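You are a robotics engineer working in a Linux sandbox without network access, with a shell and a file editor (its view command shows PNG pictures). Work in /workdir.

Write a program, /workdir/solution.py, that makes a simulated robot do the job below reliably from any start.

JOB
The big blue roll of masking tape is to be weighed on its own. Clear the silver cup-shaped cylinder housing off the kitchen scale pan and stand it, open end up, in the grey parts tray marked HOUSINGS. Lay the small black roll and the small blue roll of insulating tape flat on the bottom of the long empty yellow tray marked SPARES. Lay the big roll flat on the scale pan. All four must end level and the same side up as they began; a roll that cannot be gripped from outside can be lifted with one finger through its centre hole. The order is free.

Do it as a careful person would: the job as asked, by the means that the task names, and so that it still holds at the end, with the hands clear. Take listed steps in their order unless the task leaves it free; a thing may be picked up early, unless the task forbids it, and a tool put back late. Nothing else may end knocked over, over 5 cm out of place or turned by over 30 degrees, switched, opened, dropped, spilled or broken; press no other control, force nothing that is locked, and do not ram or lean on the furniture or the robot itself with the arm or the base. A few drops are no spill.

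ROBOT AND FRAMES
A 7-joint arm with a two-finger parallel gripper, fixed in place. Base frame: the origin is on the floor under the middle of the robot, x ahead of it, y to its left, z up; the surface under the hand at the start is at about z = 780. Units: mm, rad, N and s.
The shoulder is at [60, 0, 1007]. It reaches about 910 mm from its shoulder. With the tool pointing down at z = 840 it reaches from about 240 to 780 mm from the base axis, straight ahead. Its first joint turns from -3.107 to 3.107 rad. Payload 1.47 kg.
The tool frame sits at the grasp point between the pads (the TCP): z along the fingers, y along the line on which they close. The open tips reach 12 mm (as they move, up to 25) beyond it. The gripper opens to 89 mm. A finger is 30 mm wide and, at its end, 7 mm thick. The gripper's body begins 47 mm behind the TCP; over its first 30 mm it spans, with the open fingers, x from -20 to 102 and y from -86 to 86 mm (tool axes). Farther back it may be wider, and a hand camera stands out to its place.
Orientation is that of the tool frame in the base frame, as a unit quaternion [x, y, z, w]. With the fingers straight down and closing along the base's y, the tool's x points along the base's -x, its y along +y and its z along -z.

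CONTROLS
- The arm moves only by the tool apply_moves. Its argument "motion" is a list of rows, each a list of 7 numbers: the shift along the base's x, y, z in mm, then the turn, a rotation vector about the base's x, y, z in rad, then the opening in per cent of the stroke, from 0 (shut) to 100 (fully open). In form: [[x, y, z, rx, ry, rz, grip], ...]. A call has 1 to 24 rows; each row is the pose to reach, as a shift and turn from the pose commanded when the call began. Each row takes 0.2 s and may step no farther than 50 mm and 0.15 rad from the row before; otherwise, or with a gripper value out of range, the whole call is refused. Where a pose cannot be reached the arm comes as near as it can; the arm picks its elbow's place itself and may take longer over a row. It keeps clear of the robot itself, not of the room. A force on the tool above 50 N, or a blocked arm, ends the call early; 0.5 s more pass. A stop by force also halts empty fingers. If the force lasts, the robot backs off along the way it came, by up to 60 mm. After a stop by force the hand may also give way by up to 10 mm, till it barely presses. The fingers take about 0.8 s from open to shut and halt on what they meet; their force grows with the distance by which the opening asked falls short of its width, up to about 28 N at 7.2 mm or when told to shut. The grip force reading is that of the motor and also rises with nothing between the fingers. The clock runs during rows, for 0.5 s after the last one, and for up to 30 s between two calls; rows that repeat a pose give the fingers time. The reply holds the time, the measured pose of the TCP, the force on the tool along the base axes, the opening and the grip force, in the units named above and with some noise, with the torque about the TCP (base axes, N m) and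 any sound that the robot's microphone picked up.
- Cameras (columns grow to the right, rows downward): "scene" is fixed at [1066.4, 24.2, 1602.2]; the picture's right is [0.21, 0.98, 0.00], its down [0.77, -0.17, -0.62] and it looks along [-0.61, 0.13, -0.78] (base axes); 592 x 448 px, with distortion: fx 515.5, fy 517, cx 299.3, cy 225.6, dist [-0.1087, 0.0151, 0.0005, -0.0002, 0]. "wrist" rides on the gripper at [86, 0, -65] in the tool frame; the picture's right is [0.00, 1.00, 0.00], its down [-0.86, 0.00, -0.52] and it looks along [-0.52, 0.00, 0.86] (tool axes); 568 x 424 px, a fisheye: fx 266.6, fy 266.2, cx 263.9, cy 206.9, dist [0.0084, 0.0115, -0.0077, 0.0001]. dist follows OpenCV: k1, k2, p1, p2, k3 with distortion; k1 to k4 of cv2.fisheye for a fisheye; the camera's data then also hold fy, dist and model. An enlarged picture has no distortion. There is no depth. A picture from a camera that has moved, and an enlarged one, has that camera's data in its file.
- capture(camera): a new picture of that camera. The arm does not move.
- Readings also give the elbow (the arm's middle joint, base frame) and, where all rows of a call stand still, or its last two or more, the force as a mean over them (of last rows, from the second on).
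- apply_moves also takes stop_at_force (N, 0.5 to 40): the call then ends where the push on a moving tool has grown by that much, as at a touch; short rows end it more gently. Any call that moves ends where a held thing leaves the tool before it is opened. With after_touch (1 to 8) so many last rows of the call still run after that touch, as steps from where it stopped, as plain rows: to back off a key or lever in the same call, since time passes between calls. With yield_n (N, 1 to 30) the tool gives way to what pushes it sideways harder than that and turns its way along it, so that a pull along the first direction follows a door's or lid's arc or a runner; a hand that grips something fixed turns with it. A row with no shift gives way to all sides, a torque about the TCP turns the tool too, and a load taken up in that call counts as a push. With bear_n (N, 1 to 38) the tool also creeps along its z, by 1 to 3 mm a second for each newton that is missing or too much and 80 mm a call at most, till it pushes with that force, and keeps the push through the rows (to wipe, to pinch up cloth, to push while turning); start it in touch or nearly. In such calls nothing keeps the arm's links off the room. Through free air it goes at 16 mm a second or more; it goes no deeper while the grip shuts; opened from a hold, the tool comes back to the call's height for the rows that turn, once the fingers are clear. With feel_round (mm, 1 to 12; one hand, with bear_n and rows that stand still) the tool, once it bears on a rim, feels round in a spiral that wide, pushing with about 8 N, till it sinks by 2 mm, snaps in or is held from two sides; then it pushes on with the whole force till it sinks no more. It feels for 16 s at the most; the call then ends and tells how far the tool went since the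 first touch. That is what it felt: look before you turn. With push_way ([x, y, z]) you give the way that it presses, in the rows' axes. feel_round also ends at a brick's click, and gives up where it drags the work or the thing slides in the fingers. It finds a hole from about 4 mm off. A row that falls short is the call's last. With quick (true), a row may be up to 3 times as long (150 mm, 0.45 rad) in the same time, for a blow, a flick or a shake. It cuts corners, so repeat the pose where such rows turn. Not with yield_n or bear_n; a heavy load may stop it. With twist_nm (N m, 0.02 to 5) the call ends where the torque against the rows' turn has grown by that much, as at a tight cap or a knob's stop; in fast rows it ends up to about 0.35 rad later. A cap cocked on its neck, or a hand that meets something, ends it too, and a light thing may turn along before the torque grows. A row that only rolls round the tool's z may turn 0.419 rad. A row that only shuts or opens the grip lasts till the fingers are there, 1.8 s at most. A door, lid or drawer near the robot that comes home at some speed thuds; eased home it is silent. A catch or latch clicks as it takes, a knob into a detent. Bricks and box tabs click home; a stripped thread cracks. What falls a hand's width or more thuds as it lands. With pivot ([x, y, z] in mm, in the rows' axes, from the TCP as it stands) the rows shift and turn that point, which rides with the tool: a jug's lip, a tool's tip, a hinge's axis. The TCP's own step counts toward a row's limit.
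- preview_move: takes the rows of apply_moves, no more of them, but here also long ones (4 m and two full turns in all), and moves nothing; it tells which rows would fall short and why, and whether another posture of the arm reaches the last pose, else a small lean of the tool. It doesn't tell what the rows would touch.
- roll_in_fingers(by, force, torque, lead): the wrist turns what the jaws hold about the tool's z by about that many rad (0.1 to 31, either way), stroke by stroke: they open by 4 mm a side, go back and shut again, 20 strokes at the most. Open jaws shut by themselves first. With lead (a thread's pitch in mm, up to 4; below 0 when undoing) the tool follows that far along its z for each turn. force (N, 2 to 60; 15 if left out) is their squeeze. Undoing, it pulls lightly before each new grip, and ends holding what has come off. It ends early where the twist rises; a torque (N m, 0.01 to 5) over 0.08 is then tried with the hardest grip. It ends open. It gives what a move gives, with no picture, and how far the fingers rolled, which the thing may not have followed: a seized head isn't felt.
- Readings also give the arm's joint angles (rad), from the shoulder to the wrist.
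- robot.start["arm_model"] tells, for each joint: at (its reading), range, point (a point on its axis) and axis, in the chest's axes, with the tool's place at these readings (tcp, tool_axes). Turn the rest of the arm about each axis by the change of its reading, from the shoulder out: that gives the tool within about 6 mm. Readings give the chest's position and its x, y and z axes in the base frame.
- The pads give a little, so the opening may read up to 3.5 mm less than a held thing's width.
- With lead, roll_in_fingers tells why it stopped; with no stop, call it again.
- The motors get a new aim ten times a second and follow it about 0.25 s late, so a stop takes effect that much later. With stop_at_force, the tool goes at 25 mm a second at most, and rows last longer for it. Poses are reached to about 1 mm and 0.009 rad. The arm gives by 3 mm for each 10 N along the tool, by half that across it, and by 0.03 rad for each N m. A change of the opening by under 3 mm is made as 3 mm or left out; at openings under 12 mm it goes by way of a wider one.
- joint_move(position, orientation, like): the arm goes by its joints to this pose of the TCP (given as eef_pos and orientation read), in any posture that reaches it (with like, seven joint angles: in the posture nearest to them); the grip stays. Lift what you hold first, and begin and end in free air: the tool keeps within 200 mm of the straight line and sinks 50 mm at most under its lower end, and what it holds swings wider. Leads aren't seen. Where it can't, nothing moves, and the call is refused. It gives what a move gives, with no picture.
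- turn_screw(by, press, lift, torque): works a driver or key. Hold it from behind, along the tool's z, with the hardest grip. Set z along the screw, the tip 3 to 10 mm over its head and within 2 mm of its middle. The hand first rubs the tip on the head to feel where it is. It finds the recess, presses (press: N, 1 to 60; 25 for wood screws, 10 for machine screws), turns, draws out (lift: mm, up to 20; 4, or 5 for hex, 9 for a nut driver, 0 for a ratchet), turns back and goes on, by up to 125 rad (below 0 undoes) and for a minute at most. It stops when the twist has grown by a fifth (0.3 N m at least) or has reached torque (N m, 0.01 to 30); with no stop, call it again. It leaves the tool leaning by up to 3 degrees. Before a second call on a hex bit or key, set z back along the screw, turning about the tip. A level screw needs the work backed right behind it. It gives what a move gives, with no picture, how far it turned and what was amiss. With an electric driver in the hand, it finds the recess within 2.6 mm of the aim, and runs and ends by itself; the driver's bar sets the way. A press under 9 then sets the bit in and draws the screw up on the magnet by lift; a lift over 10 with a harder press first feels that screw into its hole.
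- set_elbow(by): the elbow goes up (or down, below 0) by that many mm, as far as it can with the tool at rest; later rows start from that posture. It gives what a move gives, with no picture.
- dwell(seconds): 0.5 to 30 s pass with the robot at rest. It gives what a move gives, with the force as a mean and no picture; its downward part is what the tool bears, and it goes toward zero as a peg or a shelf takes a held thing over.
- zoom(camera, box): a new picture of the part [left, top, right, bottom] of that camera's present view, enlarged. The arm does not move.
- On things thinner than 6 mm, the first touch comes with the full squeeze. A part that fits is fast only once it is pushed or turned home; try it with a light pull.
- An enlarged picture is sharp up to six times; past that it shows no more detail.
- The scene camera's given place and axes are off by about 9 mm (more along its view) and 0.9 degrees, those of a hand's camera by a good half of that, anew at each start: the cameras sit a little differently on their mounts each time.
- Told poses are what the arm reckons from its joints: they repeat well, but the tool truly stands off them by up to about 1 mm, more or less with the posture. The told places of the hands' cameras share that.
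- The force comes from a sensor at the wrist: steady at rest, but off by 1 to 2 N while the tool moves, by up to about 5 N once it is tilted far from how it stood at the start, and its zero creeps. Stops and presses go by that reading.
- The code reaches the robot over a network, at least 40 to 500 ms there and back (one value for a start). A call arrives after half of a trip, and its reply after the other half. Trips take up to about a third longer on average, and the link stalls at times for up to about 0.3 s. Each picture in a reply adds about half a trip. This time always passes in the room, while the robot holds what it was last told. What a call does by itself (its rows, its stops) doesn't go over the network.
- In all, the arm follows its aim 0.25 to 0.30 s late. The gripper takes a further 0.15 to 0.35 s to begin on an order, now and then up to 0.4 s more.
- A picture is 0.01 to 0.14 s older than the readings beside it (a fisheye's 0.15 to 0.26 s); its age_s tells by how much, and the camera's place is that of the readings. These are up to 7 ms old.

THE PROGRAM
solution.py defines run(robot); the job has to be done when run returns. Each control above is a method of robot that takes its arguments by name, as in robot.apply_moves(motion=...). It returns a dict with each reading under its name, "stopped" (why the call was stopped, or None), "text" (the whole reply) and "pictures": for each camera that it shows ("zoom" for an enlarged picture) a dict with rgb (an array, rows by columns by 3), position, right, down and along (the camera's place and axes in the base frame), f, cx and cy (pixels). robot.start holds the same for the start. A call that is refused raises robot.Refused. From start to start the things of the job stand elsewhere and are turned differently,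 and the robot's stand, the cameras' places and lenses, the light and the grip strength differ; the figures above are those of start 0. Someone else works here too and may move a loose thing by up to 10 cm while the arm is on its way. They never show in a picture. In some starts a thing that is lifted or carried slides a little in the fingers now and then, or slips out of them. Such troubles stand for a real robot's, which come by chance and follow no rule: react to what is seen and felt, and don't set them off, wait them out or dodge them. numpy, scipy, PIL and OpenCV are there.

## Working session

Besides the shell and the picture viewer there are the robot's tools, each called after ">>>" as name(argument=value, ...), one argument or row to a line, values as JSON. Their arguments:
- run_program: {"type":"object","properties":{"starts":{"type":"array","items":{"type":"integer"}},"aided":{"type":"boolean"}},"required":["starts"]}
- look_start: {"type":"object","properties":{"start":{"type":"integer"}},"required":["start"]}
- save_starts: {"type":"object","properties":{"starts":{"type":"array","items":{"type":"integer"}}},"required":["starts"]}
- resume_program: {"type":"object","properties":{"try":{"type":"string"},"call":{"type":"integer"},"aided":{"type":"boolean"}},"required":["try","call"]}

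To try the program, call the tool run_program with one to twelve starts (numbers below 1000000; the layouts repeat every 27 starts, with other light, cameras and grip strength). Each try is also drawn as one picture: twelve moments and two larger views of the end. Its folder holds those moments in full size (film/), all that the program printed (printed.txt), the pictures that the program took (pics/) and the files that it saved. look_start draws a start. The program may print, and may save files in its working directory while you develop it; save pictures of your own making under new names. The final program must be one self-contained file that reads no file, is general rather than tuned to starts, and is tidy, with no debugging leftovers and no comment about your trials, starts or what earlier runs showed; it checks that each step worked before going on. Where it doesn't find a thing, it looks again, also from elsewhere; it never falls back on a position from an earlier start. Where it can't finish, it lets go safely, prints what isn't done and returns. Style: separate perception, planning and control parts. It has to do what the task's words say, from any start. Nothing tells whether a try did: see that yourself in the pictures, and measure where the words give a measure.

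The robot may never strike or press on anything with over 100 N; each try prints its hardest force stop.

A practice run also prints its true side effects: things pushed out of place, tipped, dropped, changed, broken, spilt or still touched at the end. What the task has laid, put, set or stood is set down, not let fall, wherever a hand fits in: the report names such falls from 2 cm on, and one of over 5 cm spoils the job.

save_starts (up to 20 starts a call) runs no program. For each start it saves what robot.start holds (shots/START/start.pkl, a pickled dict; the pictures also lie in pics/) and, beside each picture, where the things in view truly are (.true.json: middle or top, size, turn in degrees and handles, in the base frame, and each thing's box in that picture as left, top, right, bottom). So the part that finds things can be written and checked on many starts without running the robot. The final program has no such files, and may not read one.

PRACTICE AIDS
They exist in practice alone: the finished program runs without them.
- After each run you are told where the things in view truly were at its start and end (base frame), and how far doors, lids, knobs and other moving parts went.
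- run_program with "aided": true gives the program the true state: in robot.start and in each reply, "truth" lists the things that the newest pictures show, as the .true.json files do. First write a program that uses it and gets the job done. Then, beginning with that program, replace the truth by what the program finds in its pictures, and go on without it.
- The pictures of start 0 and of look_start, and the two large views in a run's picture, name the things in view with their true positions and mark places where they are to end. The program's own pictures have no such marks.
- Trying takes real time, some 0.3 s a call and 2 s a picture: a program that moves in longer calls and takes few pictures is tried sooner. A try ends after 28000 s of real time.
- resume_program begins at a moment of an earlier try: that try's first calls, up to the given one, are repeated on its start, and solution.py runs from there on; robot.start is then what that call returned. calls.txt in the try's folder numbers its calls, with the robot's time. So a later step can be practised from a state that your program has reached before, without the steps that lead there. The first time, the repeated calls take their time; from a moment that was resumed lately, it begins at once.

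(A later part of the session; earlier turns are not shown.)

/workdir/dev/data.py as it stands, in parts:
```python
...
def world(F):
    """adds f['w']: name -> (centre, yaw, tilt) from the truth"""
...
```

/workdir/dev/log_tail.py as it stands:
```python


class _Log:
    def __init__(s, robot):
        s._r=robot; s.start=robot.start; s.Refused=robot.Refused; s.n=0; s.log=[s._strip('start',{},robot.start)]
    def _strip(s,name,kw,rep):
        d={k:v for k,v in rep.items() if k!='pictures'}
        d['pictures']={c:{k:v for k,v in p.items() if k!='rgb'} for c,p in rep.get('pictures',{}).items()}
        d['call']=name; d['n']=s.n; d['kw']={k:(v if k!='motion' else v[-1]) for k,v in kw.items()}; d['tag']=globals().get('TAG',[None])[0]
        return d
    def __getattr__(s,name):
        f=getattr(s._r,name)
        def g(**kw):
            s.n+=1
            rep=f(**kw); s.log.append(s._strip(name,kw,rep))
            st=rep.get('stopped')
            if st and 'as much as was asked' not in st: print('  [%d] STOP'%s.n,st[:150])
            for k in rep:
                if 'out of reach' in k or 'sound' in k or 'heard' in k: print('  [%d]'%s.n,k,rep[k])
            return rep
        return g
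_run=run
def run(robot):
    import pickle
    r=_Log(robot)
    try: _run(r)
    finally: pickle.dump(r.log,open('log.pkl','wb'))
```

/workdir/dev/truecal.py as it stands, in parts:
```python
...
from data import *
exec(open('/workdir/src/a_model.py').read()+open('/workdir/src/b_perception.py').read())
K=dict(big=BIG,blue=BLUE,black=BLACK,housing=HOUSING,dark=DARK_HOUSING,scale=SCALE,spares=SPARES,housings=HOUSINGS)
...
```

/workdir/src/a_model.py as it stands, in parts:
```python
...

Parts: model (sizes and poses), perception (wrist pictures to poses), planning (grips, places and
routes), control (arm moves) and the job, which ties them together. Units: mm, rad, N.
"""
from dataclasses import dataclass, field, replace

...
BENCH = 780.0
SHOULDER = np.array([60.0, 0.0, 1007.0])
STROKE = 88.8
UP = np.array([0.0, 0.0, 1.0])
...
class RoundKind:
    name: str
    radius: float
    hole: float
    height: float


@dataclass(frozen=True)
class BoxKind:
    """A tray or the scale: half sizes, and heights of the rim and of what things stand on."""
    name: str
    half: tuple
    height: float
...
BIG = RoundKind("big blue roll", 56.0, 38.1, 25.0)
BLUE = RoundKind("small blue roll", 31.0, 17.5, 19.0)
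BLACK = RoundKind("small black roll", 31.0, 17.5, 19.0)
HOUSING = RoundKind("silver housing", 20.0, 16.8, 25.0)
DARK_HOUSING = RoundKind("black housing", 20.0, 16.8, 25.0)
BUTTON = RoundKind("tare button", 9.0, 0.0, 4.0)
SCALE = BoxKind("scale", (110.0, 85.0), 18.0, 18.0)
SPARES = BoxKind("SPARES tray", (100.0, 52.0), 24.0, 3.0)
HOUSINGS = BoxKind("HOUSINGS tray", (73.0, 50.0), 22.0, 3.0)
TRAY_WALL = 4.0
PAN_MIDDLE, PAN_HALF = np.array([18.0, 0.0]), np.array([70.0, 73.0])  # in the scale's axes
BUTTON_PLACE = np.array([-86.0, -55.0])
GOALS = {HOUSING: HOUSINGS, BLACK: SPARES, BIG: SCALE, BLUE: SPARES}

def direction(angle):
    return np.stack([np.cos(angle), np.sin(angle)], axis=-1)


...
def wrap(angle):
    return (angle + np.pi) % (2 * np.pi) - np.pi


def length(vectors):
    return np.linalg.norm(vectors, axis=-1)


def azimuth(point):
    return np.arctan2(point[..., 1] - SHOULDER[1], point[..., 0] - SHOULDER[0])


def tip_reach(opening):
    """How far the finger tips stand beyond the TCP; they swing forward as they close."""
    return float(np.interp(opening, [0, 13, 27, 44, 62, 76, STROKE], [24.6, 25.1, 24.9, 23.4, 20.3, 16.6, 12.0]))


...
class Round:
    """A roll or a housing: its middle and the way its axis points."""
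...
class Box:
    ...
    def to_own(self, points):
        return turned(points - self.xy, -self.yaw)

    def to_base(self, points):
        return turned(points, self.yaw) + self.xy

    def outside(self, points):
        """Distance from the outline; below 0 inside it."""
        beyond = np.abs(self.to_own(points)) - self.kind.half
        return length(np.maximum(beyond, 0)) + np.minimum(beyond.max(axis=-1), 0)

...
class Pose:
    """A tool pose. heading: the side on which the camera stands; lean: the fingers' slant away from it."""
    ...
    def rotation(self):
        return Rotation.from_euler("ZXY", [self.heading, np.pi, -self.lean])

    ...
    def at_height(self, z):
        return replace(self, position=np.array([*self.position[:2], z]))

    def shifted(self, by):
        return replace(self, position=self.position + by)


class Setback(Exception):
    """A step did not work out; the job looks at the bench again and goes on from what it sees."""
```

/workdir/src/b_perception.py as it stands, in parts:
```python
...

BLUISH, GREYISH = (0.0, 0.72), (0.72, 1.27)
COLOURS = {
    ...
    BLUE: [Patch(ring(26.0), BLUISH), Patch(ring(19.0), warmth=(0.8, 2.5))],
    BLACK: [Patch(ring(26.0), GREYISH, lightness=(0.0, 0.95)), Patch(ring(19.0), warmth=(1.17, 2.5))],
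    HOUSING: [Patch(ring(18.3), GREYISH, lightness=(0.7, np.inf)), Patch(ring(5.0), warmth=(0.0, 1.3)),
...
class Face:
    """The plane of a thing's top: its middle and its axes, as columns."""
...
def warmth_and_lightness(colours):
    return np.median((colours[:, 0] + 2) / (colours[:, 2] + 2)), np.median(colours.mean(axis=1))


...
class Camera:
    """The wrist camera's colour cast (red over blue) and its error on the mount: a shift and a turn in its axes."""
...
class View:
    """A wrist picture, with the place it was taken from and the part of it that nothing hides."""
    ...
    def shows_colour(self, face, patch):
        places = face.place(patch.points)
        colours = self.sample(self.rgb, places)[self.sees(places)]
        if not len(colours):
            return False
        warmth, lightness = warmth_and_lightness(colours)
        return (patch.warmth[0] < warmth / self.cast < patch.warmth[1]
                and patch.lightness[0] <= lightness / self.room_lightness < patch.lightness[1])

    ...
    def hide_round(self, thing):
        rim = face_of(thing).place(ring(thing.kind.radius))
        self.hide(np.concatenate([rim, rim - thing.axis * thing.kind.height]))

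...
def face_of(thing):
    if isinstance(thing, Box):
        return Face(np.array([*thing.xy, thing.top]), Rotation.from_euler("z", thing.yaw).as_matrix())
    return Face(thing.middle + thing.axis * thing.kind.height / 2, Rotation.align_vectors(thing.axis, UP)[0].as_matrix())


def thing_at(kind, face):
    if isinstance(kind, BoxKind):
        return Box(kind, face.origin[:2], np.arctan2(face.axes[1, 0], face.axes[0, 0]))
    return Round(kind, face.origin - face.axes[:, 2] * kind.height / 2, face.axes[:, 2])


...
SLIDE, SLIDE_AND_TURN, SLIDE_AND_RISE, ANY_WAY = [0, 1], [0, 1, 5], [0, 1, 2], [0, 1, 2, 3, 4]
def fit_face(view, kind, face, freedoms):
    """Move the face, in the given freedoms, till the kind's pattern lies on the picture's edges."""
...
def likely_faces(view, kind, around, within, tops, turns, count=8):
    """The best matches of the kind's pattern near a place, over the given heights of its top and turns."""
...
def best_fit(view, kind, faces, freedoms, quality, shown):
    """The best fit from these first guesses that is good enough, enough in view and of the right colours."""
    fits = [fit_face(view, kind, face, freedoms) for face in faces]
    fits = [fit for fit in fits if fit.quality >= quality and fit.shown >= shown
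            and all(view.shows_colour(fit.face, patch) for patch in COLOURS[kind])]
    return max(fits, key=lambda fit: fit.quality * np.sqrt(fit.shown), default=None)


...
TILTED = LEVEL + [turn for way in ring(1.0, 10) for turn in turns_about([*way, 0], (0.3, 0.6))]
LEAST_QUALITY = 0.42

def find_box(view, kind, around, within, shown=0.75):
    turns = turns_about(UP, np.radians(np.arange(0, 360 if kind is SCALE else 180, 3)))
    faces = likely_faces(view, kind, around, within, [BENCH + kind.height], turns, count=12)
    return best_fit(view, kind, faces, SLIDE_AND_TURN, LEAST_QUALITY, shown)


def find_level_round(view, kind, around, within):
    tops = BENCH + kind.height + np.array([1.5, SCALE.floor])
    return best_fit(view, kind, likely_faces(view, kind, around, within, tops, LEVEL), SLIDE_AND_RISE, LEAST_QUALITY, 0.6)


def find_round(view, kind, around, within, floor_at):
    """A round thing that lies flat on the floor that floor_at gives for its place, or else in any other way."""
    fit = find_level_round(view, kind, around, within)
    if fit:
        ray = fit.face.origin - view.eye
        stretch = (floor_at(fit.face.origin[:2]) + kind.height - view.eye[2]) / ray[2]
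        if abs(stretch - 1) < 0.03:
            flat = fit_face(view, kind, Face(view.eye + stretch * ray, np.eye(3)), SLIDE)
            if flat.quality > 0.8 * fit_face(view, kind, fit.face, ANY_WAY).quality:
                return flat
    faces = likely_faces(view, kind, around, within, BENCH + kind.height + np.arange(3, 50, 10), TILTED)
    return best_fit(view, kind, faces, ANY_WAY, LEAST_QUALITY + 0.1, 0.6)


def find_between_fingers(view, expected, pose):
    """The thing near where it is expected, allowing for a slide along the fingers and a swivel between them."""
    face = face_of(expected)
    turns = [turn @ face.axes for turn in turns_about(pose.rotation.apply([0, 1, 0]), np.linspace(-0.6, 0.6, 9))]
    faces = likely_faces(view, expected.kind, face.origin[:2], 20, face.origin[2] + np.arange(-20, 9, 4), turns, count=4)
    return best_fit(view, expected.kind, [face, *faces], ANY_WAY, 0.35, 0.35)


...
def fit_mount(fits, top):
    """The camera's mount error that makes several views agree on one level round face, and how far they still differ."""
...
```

View /workdir/dev/v.png

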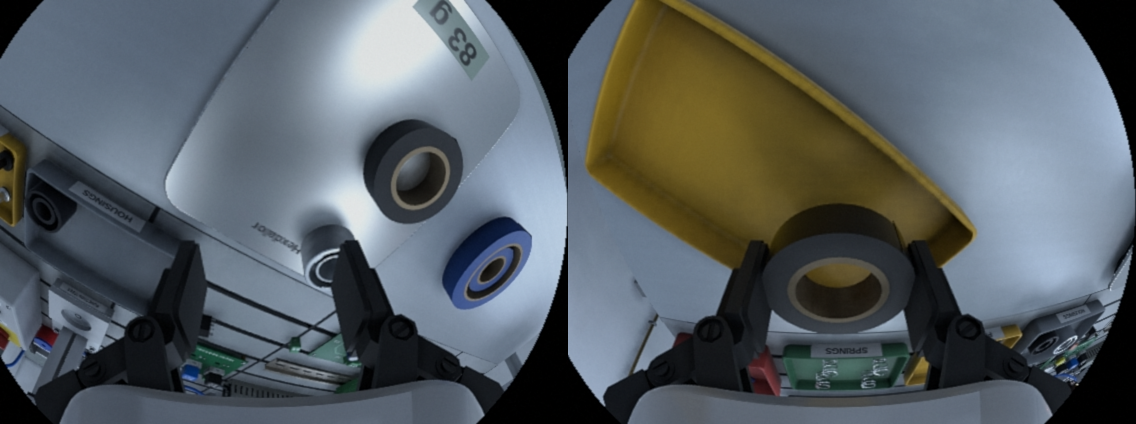

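```bash
cd /workdir; python3 - <<'E'
s=open('src/a_model.py').read()
s=s.replace('''GOALS = {HOUSING: HOUSINGS, BLACK: SPARES, BIG: SCALE, BLUE: SPARES}''','''GOALS = {HOUSING: HOUSINGS, BLACK: SPARES, BLUE: SPARES, BIG: SCALE}''')
s=s.replace('''    hole: float
    height: float

''','''    hole: float
    height: float

    @property
    def grip_width(self):
        """What the fingers shut on: the whole thing if they can span it, else its wall."""
        return 2 * self.radius if 2 * self.radius < STROKE else self.radius - self.hole

''')
s=s.replace('''    def shifted(self, by):
        return replace(self, position=self.position + by)
''','''    def shifted(self, by):
        return replace(self, position=self.position + by)

    def toward(self, other, part):
        return Pose(*(own + part * (far - own) for own, far in zip(vars(self).values(), vars(other).values())))


@dataclass
class Hold:
    """How a thing sits between the fingers: its middle and its axis in the tool's axes."""
    kind: RoundKind
    middle: np.ndarray
    axis: np.ndarray

    @classmethod
    def of(cls, thing, pose):
        return cls(thing.kind, *pose.rotation.inv().apply([thing.middle - pose.position, thing.axis]))

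    def thing(self, pose):
        return Round(self.kind, pose.position + pose.rotation.apply(self.middle), pose.rotation.apply(self.axis))

    @property
    def depth(self):
        """How far the finger tips reach down past the thing's top."""
        return self.kind.height / 2 + (self.middle - [0, 0, tip_reach(self.kind.grip_width)]) @ self.axis


class World(dict):
    """Each thing as it was last seen, by its kind."""

    def rounds(self):
        return [thing for thing in self.values() if isinstance(thing, Round)]

    def floor_at(self, xy):
        return max((box.floor for box in self.values() if isinstance(box, Box) and box.outside(xy) < 0), default=BENCH)

    def obstacles(self, but):
        things = [thing for thing in self.values() if thing.kind is not but]
        if SCALE in self:
            things.append(Round(BUTTON, np.array([*self[SCALE].to_base(BUTTON_PLACE), self[SCALE].top + BUTTON.height / 2])))
        return things

    def is_done(self, kind):
        thing, goal = self.get(kind), self.get(GOALS[kind])
        if thing is None or goal is None or thing.tilt > 0.08 or abs(thing.middle[2] - kind.height / 2 - goal.floor) > 5:
            return False
        if goal.kind is SCALE:
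            return bool(np.all(np.abs(goal.to_own(thing.xy) - PAN_MIDDLE) < PAN_HALF - kind.radius - 2))
        return bool(goal.outside(thing.xy) < -kind.radius)
''')
open('src/a_model.py','w').write(s)

s=open('src/b_perception.py').read()
a=s.index('def find_round('); b=s.index('def find_between_fingers')
s=s[:a]+'''def find_flat_round(view, kind, around, within, floor_at):
    """A round thing that lies flat on the floor that floor_at gives for its place."""
    fit = find_level_round(view, kind, around, within)
    if fit is None:
        return None
    ray = fit.face.origin - view.eye
    stretch = (floor_at(fit.face.origin[:2]) + kind.height - view.eye[2]) / ray[2]
    flat = fit_face(view, kind, Face(view.eye + stretch * ray, np.eye(3)), SLIDE)
    lies_flat = abs(stretch - 1) < 0.03 and flat.quality > 0.8 * fit_face(view, kind, fit.face, ANY_WAY).quality
    return flat if lies_flat else None


def find_propped_round(view, kind, around, within):
    """A round thing that leans or lies on something else."""
    faces = likely_faces(view, kind, around, within, BENCH + kind.height + np.arange(3, 50, 10), TILTED)
    return best_fit(view, kind, faces, ANY_WAY, LEAST_QUALITY + 0.1, 0.6)


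def find(view, kind, around, within, floor_at):
    if isinstance(kind, BoxKind):
        return find_box(view, kind, around, within)
    return find_flat_round(view, kind, around, within, floor_at) or find_propped_round(view, kind, around, within)


'''+s[b:]
s=s.replace('''def find_box(view, kind, around, within, shown=0.75):''','''def find_box(view, kind, around, within, shown=0.75):''')
s=s.replace('''def find_level_round''','''def find_box_again(view, box, within):
    """A box of which only a part is in view: where it was, unless it fits clearly better somewhere else."""
    same = best_fit(view, box.kind, [face_of(box)], SLIDE_AND_TURN, 0.3, 0.25)
    other = find_box(view, box.kind, box.xy, within, shown=0.4)
    return other if same is None or (other and other.quality > same.quality + 0.1) else same


def find_level_round''')
s=s.replace('''        warmth, lightness = warmth_and_lightness(colours)
''','''        glare = colours[:, 2] > 245
        colours[glare, 0] = colours[glare, 2] * self.cast
        warmth, lightness = warmth_and_lightness(colours)
''')
s=s.replace("BLUISH, GREYISH = (0.0, 0.72), (0.72, 1.27)","BLUISH, GREYISH = (0.0, 0.72), (0.72, 1.24)").replace("warmth=(1.17, 2.5)","warmth=(1.2, 2.5)")
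open('src/b_perception.py','w').write(s)
E
cat > src/c_planning.py <<'E'

# ==================================================================================== planning

TWISTS = np.radians(np.arange(-155, 31, 5))
LEANS = np.array([0.0, 0.1, 0.2, 0.3])
HOVER, CLOSE_LOOK, WIDE_LOOK = 875.0, 930.0, 1020.0  # heights of the TCP
SIGHT = {HOVER: 130.0, CLOSE_LOOK: 150.0, WIDE_LOOK: 210.0}  # how far around a look from there is trusted
LOOK_TWISTS = (-np.pi / 2, -2.6)
SWEEP = np.array([(530, 450), (540, 230), (690, 100), (510, -110), (400, 80), (500, -330), (680, -130), (680, 340), (380, 360)], float)
BACK_OF_BENCH = 765.0  # tall equipment stands beyond this x
CLUTTER_TOP = 803.0
AMPLE = 10.0  # more clearance than this is of no use
TIP_GAP = 2.5  # between the finger tips and a gripped thing's underside
RELEASE = 9.0  # how much wider the fingers open to let go
WALL_OPENING, WALL_DRAG = 38.0, 12.0


@dataclass
class Choice:
    merit: float
    pose: Pose
    opening: float
    room: float


def best_of(choices):
    best = max(choices, key=lambda choice: choice.merit)
    if not np.isfinite(best.merit):
        raise Setback("it is out of reach")
    return best


def look_pose(xy, height, twist):
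    """A pose within reach from which the wrist camera looks down on the place, clear of the fingers."""
    place = xy - 45 * direction(azimuth(xy) - twist)
    place[0] = min(place[0], BACK_OF_BENCH - 90)
    place = SHOULDER[:2] + np.clip(length(place - SHOULDER[:2]), 290, 655) * direction(azimuth(place))
    return Pose(np.array([*place, height]), azimuth(place) - twist)


def search_looks(last_seen):
    """(place, height, twist) of the looks for a thing: where it was last seen, then all over the bench."""
    if last_seen is None:
        return [(xy, WIDE_LOOK, twist) for twist in LOOK_TWISTS for xy in SWEEP]
    nearest_first = SWEEP[np.argsort(length(SWEEP - last_seen.xy))]
    return ([(last_seen.xy, height, twist) for twist in LOOK_TWISTS for height in (CLOSE_LOOK, WIDE_LOOK)]
            + [(xy, WIDE_LOOK, LOOK_TWISTS[0]) for xy in nearest_first])


def calibration_poses(xy):
    place = look_pose(xy, CLOSE_LOOK, 0.0).position[:2]
    return [Pose(np.array([*place, z]), azimuth(place) - twist) for twist, z in ((-2.6, 900), (0.5, 900), (-1.1, 965))]


def within_reach(places, heading, lean):
    """Whether the arm can work over the places with its camera short of the back of the bench."""
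    wrist = length(places + 247 * np.sin(lean) * direction(heading) - SHOULDER[:2])
    stretch = np.hypot(wrist - 76, HOVER - 15 + 247 * np.cos(lean) - SHOULDER[2])
    twist = azimuth(places) - heading
    return ((stretch < 642) & (wrist > 240) & (twist > TWISTS[0] - 0.05)
            & (118 * np.cos(heading) < np.maximum(BACK_OF_BENCH - 25 - places[:, 0], 10)))


def hand_outline(opening, width):
    """The lowest points of the fingers, on their way between an opening and a width, and of the camera; tool axes."""
    pad, tip = opening / 2, tip_reach(width)
    half = np.array([(x, pad + y, tip) for x in np.linspace(-16, 16, 7) for y in (0, 3.7, 7.5)]
                    + [(x, pad + y, tip - 8) for x in np.linspace(-8, 8, 4) for y in (11, 14.5)]
                    + [(x, 15, -43) for x in (70, 95, 118)])
    return np.concatenate([half, half * [1, -1, 1]])


def room_at(points, obstacles):
    """The least sideways clearance of each set of points from the obstacles that they don't pass over."""
    room = np.full(len(points), np.inf)
    for obstacle in obstacles:
        low = points[0, :, 2] < obstacle.top + 1.5
        if low.any():
            room = np.minimum(room, obstacle.gap(points[:, low, :2]).min(axis=1))
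    return room


def grip_pose(thing, heading, lean):
    """The deepest grip across the thing's middle in which the fingers stay above its underside."""
    pose = Pose(thing.middle, heading, lean)
    corners = pose.rotation.apply([(x, 0, tip_reach(thing.kind.grip_width)) for x in (-16, 16)])
    return pose.shifted(UP * ((-corners @ thing.axis).max() - thing.kind.height / 2 + TIP_GAP) / thing.axis[2])


def wall_top(roll, xy):
    """The height of the roll's top face at a place."""
    return roll.middle[2] + (roll.kind.height / 2 - (xy - roll.xy) @ roll.axis[:2]) / roll.axis[2]


def lies_in_hole(thing, roll):
    return length(thing.xy - roll.xy) < roll.kind.hole - thing.kind.radius / 2 and thing.middle[2] < roll.top


class Planner:
    """Chooses what to move next, how to grip it, where to put it and the way there."""

    def __init__(self, world):
        self.world = world
        self.blocked_poses = []
        self.spare_place = None  # free bench on which the big roll can wait

    def first_to_move(self, kind, start):
        """The thing itself, or another one that lies on it, around it or in the room that it needs."""
        thing = self.world.get(kind)
        others = [other for other in self.world.rounds() if other.kind in GOALS and other.kind is not kind]
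        for other in others if thing else []:
            lies_on_it = other.gap(thing.xy) < kind.radius - 5 and other.middle[2] > thing.middle[2] + 4
            if lies_on_it or lies_in_hole(thing, other):
                return other.kind
        for other in others:
            if GOALS[other.kind] is GOALS[kind] and self.world.is_done(other.kind) and self.preview_place(kind, start).room < 3:
                return other.kind
        return kind

    def goal_of(self, kind):
        """The kind of box that the thing goes to; None for the big roll as long as the pan is not clear."""
        scale = self.world.get(SCALE)
        if kind is BIG and scale and any(other.kind is not BIG and scale.outside(other.xy) < 0 for other in self.world.rounds()):
            return None
        return GOALS[kind]

    def outside_grip(self, kind, least_lean, start):
        thing, obstacles = self.world[kind], self.world.obstacles(kind)
        choices = []
        for heading, lean, play in product(azimuth(thing.xy) - TWISTS, LEANS[LEANS >= least_lean], (10, 6, 3.5)):
            pose = grip_pose(thing, heading, lean)
            choice = self._rate(pose.position[None], pose, kind, kind.grip_width + 2 * play, obstacles, play, start)
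            choice.merit -= 15 * lean + 40 * abs(pose.rotation.apply([0, 1, 0]) @ thing.axis)
            choices.append(choice)
        return best_of(choices)

    def wall_grip(self, kind, start):
        """A grip with one finger through the hole, on the side with most room and, given the choice, the near one."""
        roll = self.world[kind]
        inside = [other for other in self.world.rounds() if other is not roll and lies_in_hole(other, roll)]
        obstacles = [other for other in self.world.obstacles(kind) if not any(other is thing for thing in inside)]
        choices = []
        for heading, side in product(azimuth(roll.xy) - TWISTS, (np.pi / 2, -np.pi / 2)):
            outward = direction(heading + side)
            xy = roll.xy + ((kind.radius + kind.hole) / 2 - 1) * outward
            pose = Pose(np.array([*xy, wall_top(roll, xy) - kind.height + 2 * TIP_GAP + tip_reach(kind.grip_width)]), heading)
            choice = self._rate(pose.position[None], pose, kind, WALL_OPENING + 2 * WALL_DRAG, obstacles, AMPLE, start)
            gap = min((thing.gap(roll.xy + kind.hole * outward) for thing in inside), default=0.0)
            choice.merit += 0.5 * gap - 0.03 * length(xy - SHOULDER[:2]) - 20 * abs(direction(heading) @ roll.axis[:2])
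            choices.append(choice)
        return best_of(choices)

    def preview_place(self, kind, start):
        """The best way to put the thing in its tray, over the leans with which it could be picked up."""
        level = Round(kind, np.zeros(3))
        return best_of([choice for lean in LEANS for choice in
                        self._places(Hold.of(level, grip_pose(level, 0.0, lean)), GOALS[kind], lean, 15 * lean, start)])

    def place(self, hold, goal, start):
        """The best pose for setting the held thing down, as nearly level as the arm's reach allows."""
        levelling = np.arctan2(-hold.axis[0], -hold.axis[2])
        leans = {np.clip(levelling + more, -0.4, LEANS[-1] + 0.03) for more in LEANS}
        return best_of([choice for lean in leans for choice in self._places(hold, goal, lean, 50 * abs(lean - levelling), start)])

    def route(self, hold, start, end):
        """Poses from over start to over end: low, yet clear of all even if the thing slides down the fingers."""
        count = 1 + int(max(length(end.position[:2] - start.position[:2]) / 20, abs(end.heading - start.heading) / 0.12))
        return [self.raised(hold, start.toward(end, part)) for part in np.linspace(0, 1, count + 1)]

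    def raised(self, hold, pose):
        kind, thing = hold.kind, hold.thing(pose)
        top = max([CLUTTER_TOP] + [other.top for other in self.world.obstacles(kind) if other.gap(thing.xy) < kind.radius + 22])
        tips = pose.position[2] - tip_reach(kind.grip_width)
        return pose.shifted(UP * max(top + kind.height + 1 - tips, top + 10 - thing.foot))

    def _spots(self, kind, goal):
        """Where the thing's middle may go. A roll keeps to an end of its tray, to leave room for the other."""
        grid = np.array(list(product(np.arange(-60, 61, 4.0), np.arange(-20, 21, 4.0))))
        if goal is None:
            return np.c_[self.spare_place + grid / 2, np.full(len(grid), BENCH + kind.height / 2)]
        inside = np.all(np.abs(grid) < np.subtract(goal.half, TRAY_WALL + kind.radius + 3), axis=1)
        own = {SCALE: PAN_MIDDLE[None], HOUSINGS: grid[inside], SPARES: grid[inside & (np.abs(grid[:, 0]) > 42)]}[goal]
        return np.c_[self.world[goal].to_base(own), np.full(len(own), self.world[goal].floor + kind.height / 2)]

    def _places(self, hold, goal, lean, cost, start):
        kind, spots = hold.kind, self._spots(hold.kind, goal)
        obstacles = [other for other in self.world.obstacles(kind) if other.gap(spots[:, :2]).min() < 140]
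        own_room = room_at(spots[:, None] - UP * (kind.height / 2 - TIP_GAP), obstacles) - kind.radius
        for heading in azimuth(spots.mean(axis=0)) - TWISTS:
            pose = Pose(np.zeros(3), heading, lean)
            choice = self._rate(spots - hold.thing(pose).middle, pose, kind, kind.grip_width + RELEASE, obstacles, own_room, start)
            choice.merit -= cost
            yield choice

    def _rate(self, positions, pose, kind, opening, obstacles, own_room, start):
        """The best of the positions for a tool turned like the pose: roomy, near the start and not found blocked before."""
        hand = positions[:, None] + pose.rotation.apply(hand_outline(opening, kind.grip_width))
        room = np.minimum(room_at(hand, obstacles), np.minimum(own_room, AMPLE))
        merit = room - 0.5 * abs(pose.heading - start.heading) - 0.015 * length(positions[:, :2] - start.position[:2])
        for blocked in self.blocked_poses:
            apart = np.hypot(length(positions[:, :2] - blocked.position[:2]) / 15, np.sin(pose.heading - blocked.heading) / 0.4)
            merit -= 4 * np.exp(-apart ** 2)
        merit[~within_reach(positions[:, :2], pose.heading, pose.lean)] = -np.inf
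        best = np.argmax(merit)
        return Choice(merit[best], replace(pose, position=positions[best]), opening, room[best])

E
sed -i 's/^from dataclasses import dataclass, field, replace/from dataclasses import dataclass, field, replace\nfrom itertools import product/' src/a_model.py
cat > src/d_control.py <<'E'

# ===================================================================================== control

class Arm:
    """Moves the tool along straight legs and keeps track of the pose that was last commanded."""

    ROWS = 20
    TURN_STEP = 0.13

    def __init__(self, robot):
        self.robot = robot
        self.reading = robot.start
        self.grip = STROKE
        self._take_over_measured_pose()

    @property
    def opening(self):
        return self.reading["opening"]

    @property
    def measured_pose(self):
        position, last_joint = np.array(self.reading["eef_pos"], float), self.reading["joint angles"][6]
        camera_side = Rotation.from_quat(self.reading["orientation"]).apply([1.0, 0.0, 0.0])
        twist = last_joint + wrap(azimuth(position) - np.arctan2(camera_side[1], camera_side[0]) - last_joint)
        return Pose(position, azimuth(position) - twist, -np.arcsin(camera_side[2]))

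    @property
    def tip_height(self):
        return self.reading["eef_pos"][2] - tip_reach(self.opening)

    def _take_over_measured_pose(self):
        self.pose, self.rotation = self.measured_pose, Rotation.from_quat(self.reading["orientation"])

    def _send(self, poses, **options):
        """One call of rows. True if the tool got to the last of them without a stop."""
        grip = float(np.clip(100 * self.grip / STROKE, 0, 100))
        rows = [np.r_[pose.position - self.pose.position, (pose.rotation * self.rotation.inv()).as_rotvec(), grip].tolist()
                for pose in poses]
        try:
            self.reading = self.robot.apply_moves(motion=rows, **options)
        except self.robot.Refused:
            return False
        self.pose, self.rotation = poses[-1], poses[-1].rotation
        miss = length(self.measured_pose.position - self.pose.position)
        if self.reading["stopped"] or miss > 2.5 or "out of reach" in self.reading["text"]:
            self._take_over_measured_pose()
        return not self.reading["stopped"] and miss < 6.0

    def move(self, *legs, step=40.0, **options):
        """Go through the given poses, by step mm a row at most. False if the arm was stopped or fell short."""
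        poses = []
        for start, end in zip((self.pose, *legs), legs):
            turn = np.hypot(end.heading - start.heading, end.lean - start.lean)
            count = 1 + int(max(length(end.position - start.position) / step, turn / self.TURN_STEP))
            poses += [start.toward(end, part) for part in np.arange(1, count + 1) / count]
        return all(self._send(poses[first:first + self.ROWS], **options) for first in range(0, len(poses), self.ROWS))

    def feel_down_to(self, z, force=4.0, step=3.0):
        """Sink slowly to the height and stop at a touch. True if nothing was touched."""
        return self.move(self.pose.at_height(z), step=step, stop_at_force=force)

    def rise_to(self, z):
        for _ in range(3):
            if self.pose.position[2] > z - 3 or self.move(self.pose.at_height(z), step=15.0):
                return
        raise Setback("the hand cannot rise")

    def travel(self, pose, opening=None):
        """Rise clear of the things on the bench, then go to the pose and bring the fingers to the opening."""
        self.rise_to(HOVER)
        if opening is not None:
            self.grip = opening
        if not (self.move(pose) or self.move(pose, step=15.0, stop_at_force=10.0)):
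            raise Setback("the hand was stopped on its way")
        if opening is not None and abs(self.opening - opening) > 3:
            self.set_opening(opening)

    def set_opening(self, opening):
        self.grip = opening
        if not self._send([self.pose]):
            self._send([self.pose])

    def shut_on(self, width):
        """Shut the fingers. True if they halt on something that wide."""
        self.set_opening(0.0)
        return self.grips(width)

    def grips(self, width):
        return self.grip == 0 and abs(self.opening - width) < 5.5

    def loosen(self, by=RELEASE):
        if self.grip == 0:
            self.set_opening(self.opening + by)

    def picture(self):
        """A wrist picture with the readings that go with it, taken once the arm has come to rest."""
        self.reading = self.robot.dwell(seconds=0.5)
        return self.robot.capture(camera="wrist")["pictures"]["wrist"], self.reading

E
cat > src/e_job.py <<'E'

# ========================================================================================= job

class Lookout:
    """Takes the camera to where it is needed and keeps the world up to date with what it shows."""

    def __init__(self, arm, world, start):
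        self.arm, self.world = arm, world
        self.camera = Camera(cast=View(start["pictures"]["wrist"], start, Camera()).room_warmth)

    def look(self):
        return View(*self.arm.picture(), self.camera)

    def look_over(self, xy, height, twist):
        self.arm.travel(look_pose(xy, height, twist), STROKE)
        return self.look()

    def note(self, kind, fit):
        if fit:
            self.world[kind] = thing_at(kind, fit.face)
        return fit is not None

    def spot(self, view, kind, around, within):
        return self.note(kind, find(view, kind, around, within, self.world.floor_at))

    def note_neighbours(self, view, xy, but=None):
        for kind in (*GOALS, DARK_HOUSING):
            last_seen = self.world.get(kind, self.world.get(HOUSINGS))
            if kind is not but and last_seen and length(last_seen.xy - xy) < 200:
                self.note(kind, find_flat_round(view, kind, xy, SIGHT[HOVER], self.world.floor_at))

    def calibrate(self):
        """Measure the camera's error on its mount by viewing the big roll from three sides."""
        for xy, height, twist in search_looks(None):
            fits = [find_level_round(self.look_over(xy, height, twist), BIG, xy, SIGHT[height])]
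            for _ in range(3 if fits[0] else 0):
                place = [fit for fit in fits if fit][-1].face.origin[:2]
                for pose in calibration_poses(place):
                    self.arm.travel(pose)
                    fits.append(find_level_round(self.look(), BIG, place, SIGHT[HOVER]))
                if all(fits[-3:]):
                    mount, spread = fit_mount(fits[-3:], BENCH + BIG.height)
                    if spread < 1.0:
                        self.camera.mount = mount
                        return self.spot(fits[-1].trace.view, BIG, place, SIGHT[HOVER])
        raise Setback(f"the {BIG.name} was not found")

    def survey(self):
        """Look along the bench till each thing of the job has been seen."""
        for xy, height, twist in search_looks(None):
            unseen = [kind for kind in (SCALE, HOUSINGS, SPARES, *GOALS) if kind not in self.world]
            if not unseen:
                return
            view = self.look_over(xy, height, twist)
            for kind in unseen:
                self.spot(view, kind, xy, SIGHT[height])

    def locate(self, kind):
        """Look at a thing and its neighbours from close above, searching for it if need be."""
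        for xy, height, twist in search_looks(self.world.get(kind)):
            view = self.look_over(xy, height, twist)
            if not self.spot(view, kind, xy, SIGHT[height]):
                continue
            found = self.world[kind].xy
            if height != CLOSE_LOOK or length(found - xy) > 30:
                view = self.look_over(found, CLOSE_LOOK, twist)
                if not self.spot(view, kind, found, SIGHT[CLOSE_LOOK]):
                    continue
            self.note_neighbours(view, found, but=kind)
            return view
        self.world.pop(kind, None)
        raise Setback(f"the {kind.name} was not found")


class Handler:
    """Picks a thing up, carries it and sets it down, checking each step by sight or touch."""

    LEAST_DEPTH = 9.0

    def __init__(self, arm, world, lookout, planner):
        self.arm, self.world, self.lookout, self.planner = arm, world, lookout, planner
        self.hold = None
        self.picked_at = None

    def transfer(self, kind):
        self.lookout.locate(GOALS[kind])
        goal = self.planner.goal_of(kind)
        if kind.grip_width < 2 * kind.radius:
            self._grip_wall(kind)
        else:
            self._grip_outside(kind)
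        self.picked_at = self.arm.pose
        self._lift()
        self._deliver(goal)
        if not self.lookout.spot(self.lookout.look(), kind, self.world[kind].xy, SIGHT[HOVER]):
            self.lookout.locate(kind)

    def back_off(self):
        """Put what is still held back where it came from, and take the hand clear."""
        if self.hold and self.arm.grips(self.hold.kind.grip_width):
            self.arm.move(*self.planner.route(self.hold, self.arm.pose, self.picked_at), step=30.0)
            self._lower(BENCH)
        self._let_go()

    def _hover(self, kind, plan):
        """Bring the open fingers over the thing, follow it till it lies still, and give the grip to take."""
        grip = plan()
        for _ in range(6):
            self.arm.travel(grip.pose.at_height(max(HOVER, grip.pose.position[2] + 45)), grip.opening)
            expected, view = self.world[kind].xy, self.lookout.look()
            seen = self.lookout.spot(view, kind, expected, SIGHT[HOVER])
            if seen:
                self.lookout.note_neighbours(view, expected, but=kind)
            else:
                self.lookout.locate(kind)
            grip = plan()
            if seen and length(self.world[kind].xy - expected) < 4:
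                self.arm.travel(grip.pose.at_height(self.arm.pose.position[2]), grip.opening)
                return grip.pose
        raise Setback("it does not lie still")

    def _blocked(self, pose):
        self.planner.blocked_poses.append(pose)
        return Setback("the fingers met something on their way down")

    def _grip_outside(self, kind):
        lean = self.planner.preview_place(kind, self.arm.pose).pose.lean
        pose = self._hover(kind, lambda: self.planner.outside_grip(kind, lean, self.arm.pose))
        if not self.arm.feel_down_to(pose.position[2], step=4.0):
            if self.arm.pose.position[2] > pose.position[2] + 3:
                raise self._blocked(pose)
            self.arm.move(self.arm.pose.shifted(UP * TIP_GAP))
        fit = find_between_fingers(self.lookout.look(), self.world[kind], self.arm.measured_pose)
        hold = fit and Hold.of(thing_at(kind, fit.face), self.arm.measured_pose)
        if not hold or abs(hold.middle[0] - Hold.of(self.world[kind], pose).middle[0]) > 7:
            raise Setback("it is no longer between the fingers")
        if not self.arm.shut_on(kind.grip_width):
            raise Setback("the fingers did not shut on it")
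        self.hold = replace(hold, middle=hold.middle * [1, 0, 1])

    def _grip_wall(self, kind):
        """If the inner finger lands on a roll in the hole, draw the wall away from that roll by its top edge first."""
        pose = self._hover(kind, lambda: self.planner.wall_grip(kind, self.arm.pose))
        roll = self.world[kind]
        top = wall_top(roll, pose.position[:2])
        self.arm.feel_down_to(pose.position[2])
        if 3 < top - self.arm.tip_height < self.LEAST_DEPTH + 1:
            outward = pose.position[:2] - roll.xy
            drag = np.array([*outward, 0]) * WALL_DRAG / length(outward)
            self.arm.move(pose.at_height(self.arm.pose.position[2] + 2))
            if not self.arm.shut_on(kind.grip_width):
                raise Setback("the fingers did not shut on its edge")
            self.arm.move(self.arm.pose.shifted(drag), step=3.0)
            self.arm.loosen(by=5.0)
            roll.middle = roll.middle + drag
            self.arm.feel_down_to(pose.position[2], step=2.0)
        if top - self.arm.tip_height < self.LEAST_DEPTH + 1:
            raise self._blocked(pose)
        self.arm.move(self.arm.pose.shifted(UP))
        if not self.arm.shut_on(kind.grip_width):
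            raise Setback("the fingers did not shut on its wall")
        self.hold = Hold.of(roll, self.arm.measured_pose)

    def _feel_hold(self):
        if not self.arm.grips(self.hold.kind.grip_width) or self.hold.depth < 0:
            raise Setback("it slipped out of the fingers")

    def _see_hold(self):
        """Measure how the thing now sits in the fingers; gives the view, with the thing blanked out."""
        view, pose = self.lookout.look(), self.arm.measured_pose
        fit = find_between_fingers(view, self.hold.thing(pose), pose)
        if fit:
            self.hold = Hold.of(thing_at(self.hold.kind, fit.face), pose)
        self._feel_hold()
        view.hide_round(self.hold.thing(pose))
        return view

    def _carry(self, *legs, step=30.0):
        if not self.arm.move(*legs, step=step):
            self._see_hold()
            raise Setback("the hand was stopped on its way")

    def _lift(self):
        depth = self.hold.depth
        self._carry(self.planner.raised(self.hold, self.arm.pose), step=10.0)
        self._see_hold()
        if self.hold.kind is not BIG and self.hold.depth < min(self.LEAST_DEPTH, depth - 4):
            raise Setback("it slid down the fingers")

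    def _deliver(self, goal):
        for _ in range(5):
            self._carry_over(goal)
            if self._goal_has_moved(goal, self._see_hold()):
                continue
            pose = self._carry_over(goal)
            floor = self.world[goal].floor if goal else BENCH
            self._lower(floor)
            self._feel_hold()
            thing = self.hold.thing(self.arm.measured_pose)
            if thing.foot < floor + 8:
                if thing.tilt > 0.1:
                    self.arm.feel_down_to(pose.position[2], force=12.0, step=2.0)
                self._let_go()
                return
            self.planner.blocked_poses.append(pose)
        raise Setback("it could not be set down")

    def _carry_over(self, goal):
        pose = self.planner.place(self.hold, goal, self.arm.pose).pose
        self._carry(*self.planner.route(self.hold, self.arm.pose, pose))
        return pose

    def _goal_has_moved(self, goal, view):
        if goal is None:
            return False
        before = self.world[goal]
        if not self.lookout.note(goal, find_box_again(view, before, SIGHT[HOVER])):
            raise Setback(f"the {goal.name} is no longer there")
        self.lookout.note_neighbours(view, self.world[goal].xy, but=self.hold.kind)
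        return length(self.world[goal].xy - before.xy) > 6

    def _lower(self, floor):
        self.arm.feel_down_to(floor + tip_reach(self.arm.opening) - 3, force=3.0, step=2.3)

    def _let_go(self):
        if self.hold:
            self.world[self.hold.kind] = self.hold.thing(self.arm.measured_pose)
        self.hold = None
        self.arm.loosen()
        self.arm.rise_to(HOVER)


class Job:
    """Moves whatever is not yet in its place, till a look at all the places shows the job done."""

    TRIES = 7  # for each thing

    def __init__(self, robot):
        self.arm, self.world = Arm(robot), World()
        self.planner = Planner(self.world)
        self.lookout = Lookout(self.arm, self.world, robot.start)
        self.handler = Handler(self.arm, self.world, self.lookout, self.planner)
        self.tries_left = dict.fromkeys(GOALS, self.TRIES)

    def run(self):
        self.lookout.calibrate()
        self.lookout.survey()
        self.planner.spare_place = self.world[BIG].xy.copy()
        while self._open_kinds():
            while self._open_kinds():
                self._work_on(self._open_kinds()[0])
            self._inspect()

    def finish(self):
        with suppress(Setback):
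            self.handler.back_off()
            self.arm.travel(look_pose(self.arm.pose.position[:2], WIDE_LOOK, LOOK_TWISTS[0]), STROKE)
        undone = [kind for kind in GOALS if not self.world.is_done(kind)]
        for kind in undone:
            print(f"Not done: the {kind.name} does not lie level in its place ({GOALS[kind].name}).")
        if not undone:
            print("Done: all four things lie level in their places.")

    def _open_kinds(self):
        return [kind for kind in GOALS if self.tries_left[kind] > 0 and not self.world.is_done(kind)]

    def _work_on(self, wanted):
        self.tries_left[wanted] -= 1
        kind = wanted
        try:
            if wanted not in self.world:
                self.lookout.locate(wanted)
            kind = self.planner.first_to_move(wanted, self.arm.pose)
            self.handler.transfer(kind)
        except Setback as setback:
            print(f"The {kind.name}: {setback}.")
            self.handler.back_off()
            self._look_for(kind)

    def _look_for(self, kind):
        try:
            return self.lookout.locate(kind)
        except Setback as setback:
            print(f"The search failed: {setback}.")
            return None

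    def _inspect(self):
        for goal in (SPARES, HOUSINGS, SCALE):
            view = self._look_for(goal)
            for kind in GOALS:
                if view and GOALS[kind] is goal and not self.lookout.spot(view, kind, self.world[goal].xy, SIGHT[HOVER]):
                    self._look_for(kind)


def run(robot):
    job = Job(robot)
    try:
        job.run()
    except (Setback, robot.Refused) as reason:
        print(f"Cannot go on: {reason}.")
    finally:
        job.finish()
E
sed -i 's/^from dataclasses import dataclass, field, replace/from contextlib import suppress\nfrom dataclasses import dataclass, field, replace/' src/a_model.py
cat > dev/dbg_tail.py <<'E'

TAG=[None]
_NOTES=[]
def _wrap(cls,name,after=None):
    f=getattr(cls,name)
    def g(s,*a,**k):
        old=TAG[0]; TAG[0]=name+' '+' '.join(getattr(x,'name','') for x in a if hasattr(x,'name'))
        try:
            r=f(s,*a,**k)
            if after: _NOTES.append('[%d] %s: %s'%(s.arm.robot.n,TAG[0],after(s,r,*a)))
            return r
        finally:
            TAG[0]=old
    setattr(cls,name,g)
_r=lambda x:np.round(x,1).tolist()
_wrap(Lookout,'calibrate',lambda s,r:(_r(s.camera.mount[:3]),_r(np.degrees(s.camera.mount[3:]))))
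_wrap(Lookout,'survey',lambda s,r:{k.name:_r(t.xy) for k,t in s.world.items()})
_wrap(Lookout,'locate')
_wrap(Lookout,'note',lambda s,r,k,f:f and ('q%.2f sh%.2f'%(f.quality,f.shown),_r(f.face.origin),_r(np.degrees(getattr(s.world[k],'tilt',0) or getattr(s.world[k],'yaw',0)))))
_wrap(Handler,'_hover',lambda s,r,*a:(_r(r.position),'twist %.2f lean %.2f op %.0f'%(r.twist,r.lean,s.arm.opening)))
for _n in('_grip_outside','_grip_wall','_see_hold'): _wrap(Handler,_n,lambda s,r,*a:(_r(s.hold.middle),'depth %.1f tilt %.1f op %.1f'%(s.hold.depth,np.degrees(s.hold.thing(s.arm.pose).tilt),s.arm.opening)))
_wrap(Handler,'_carry_over',lambda s,r,*a:(_r(r.position),'twist %.2f lean %.2f'%(r.twist,r.lean)))
_wrap(Handler,'_lower',lambda s,r,fl:'foot-floor %.1f force %s'%(s.hold.thing(s.arm.measured_pose).foot-fl,s.arm.reading['force']))
_wrap(Handler,'back_off',lambda s,r:''); _wrap(Job,'_inspect',lambda s,r:'')
_run0=run
def run(robot):
    try: _run0(robot)
    finally: open('notes.txt','w').write('\n'.join(_NOTES)+'\n')
E
cat > build.sh <<'E'
#!/bin/bash
cd /workdir
cat src/a_model.py src/b_perception.py src/c_planning.py src/d_control.py src/e_job.py > solution.py
if [ "$1" = dev ]; then cat dev/dbg_tail.py $2 dev/log_tail.py >> solution.py; fi
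python3 -c "import ast;ast.parse(open('/workdir/solution.py').read())"; python3 -m pyflakes solution.py 2>/dev/null; wc -l solution.py
E
chmod +x build.sh; bash build.sh dev; python3 -c "import solution"
```

```text
1303 solution.py
```

>>> run_program(
  starts=[0],
  aided=true,
)

```text
start 0: the program ran to its end; ended at 280 s after 160 calls; force stops 0; side effects: none; picture: runs/009_start0/film.png
truly, at the start (base frame, mm): cylinder housing middle [600.0, 295.0, 810.0], turned 96.0 degrees; housings tray top [715.0, 165.0, 783.0], turned -90.0 degrees; insulating tape middle [518.0, 315.0, 807.0], turned -90.0 degrees; spares tray top [512.0, -25.0, 783.0], turned -170.0 degrees; insulating tape middle [520.0, 500.0, 789.0], turned -90.0 degrees; masking tape middle [520.0, 500.0, 792.0], turned -90.0 degrees; kitchen scale pan top [538.0, 280.0, 798.0], turned -90.0 degrees; parts tray middle [512.0, -25.0, 792.0], turned -170.0 degrees; kitchen scale tare button middle [434.0, 225.0, 799.0], slid to -0.0 (shut 0.0, open 2.0); piston middle [692.0, 51.0, 794.0], turned -90.0 degrees; piston middle [692.0, 15.0, 794.0], turned -90.0 degrees; cylinder housing middle [692.0, 118.0, 796.0], turned -16.0 degrees; piston middle [692.0, -21.0, 794.0], turned -90.0 degrees; kitchen scale middle [520.0, 280.0, 789.0], turned -90.0 degrees; parts tray middle [712.0, 15.0, 788.0], turned -90.0 degrees; coil spring middle [694.0, -81.0, 792.0], turned -90.0 degrees
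truly, at the end (base frame, mm): cylinder housing middle [714.0, 186.0, 796.0], turned 114.0 degrees; housings tray top [715.0, 165.0, 783.0], turned -90.0 degrees; insulating tape middle [555.0, -17.0, 793.0], turned -107.0 degrees; spares tray top [512.0, -25.0, 783.0], turned -170.0 degrees; insulating tape middle [468.0, -32.0, 793.0], turned -110.0 degrees; masking tape middle [537.0, 280.0, 810.0], turned -73.0 degrees; kitchen scale pan top [538.0, 280.0, 798.0], turned -90.0 degrees; kitchen scale middle [520.0, 280.0, 789.0], turned -90.0 degrees; kitchen scale tare button middle [434.0, 225.0, 799.0], slid to -0.0 (shut 0.0, open 2.0); cylinder housing middle [692.0, 118.0, 796.0], turned -16.0 degrees; parts tray middle [715.0, 165.0, 791.0], turned -90.0 degrees; piston middle [692.0, 51.0, 794.0], turned -90.0 degrees; test ram middle [855.0, 165.0, 933.0], slid to 0.0 (shut 0.0, open 98.0); plug-in relay middle [752.0, 295.0, 789.0], turned -70.0 degrees; plug-in relay middle [771.0, 256.0, 789.0], turned -105.0 degrees; piston middle [732.0, 51.0, 794.0], turned -90.0 degrees
truly, parts that move: kitchen scale tare button slides from 0 (shut) to 2 (open) mm: -0 at the start, -0 to -0 on the way, -0 at the end; test ram slides from 0 (shut) to 98 (open) mm: 0 at the start, 0 to 0 on the way, 0 at the end; cap feed button slides from 0 (shut) to 4 (open) mm: -0 at the start, -0 to -0 on the way, -0 at the end; relay test button slides from 0 (shut) to 4 (open) mm: -0 at the start, -0 to -0 on the way, -0 at the end
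The big blue roll: the fingers met something on their way down.
Done: all four things lie level in their places.
```

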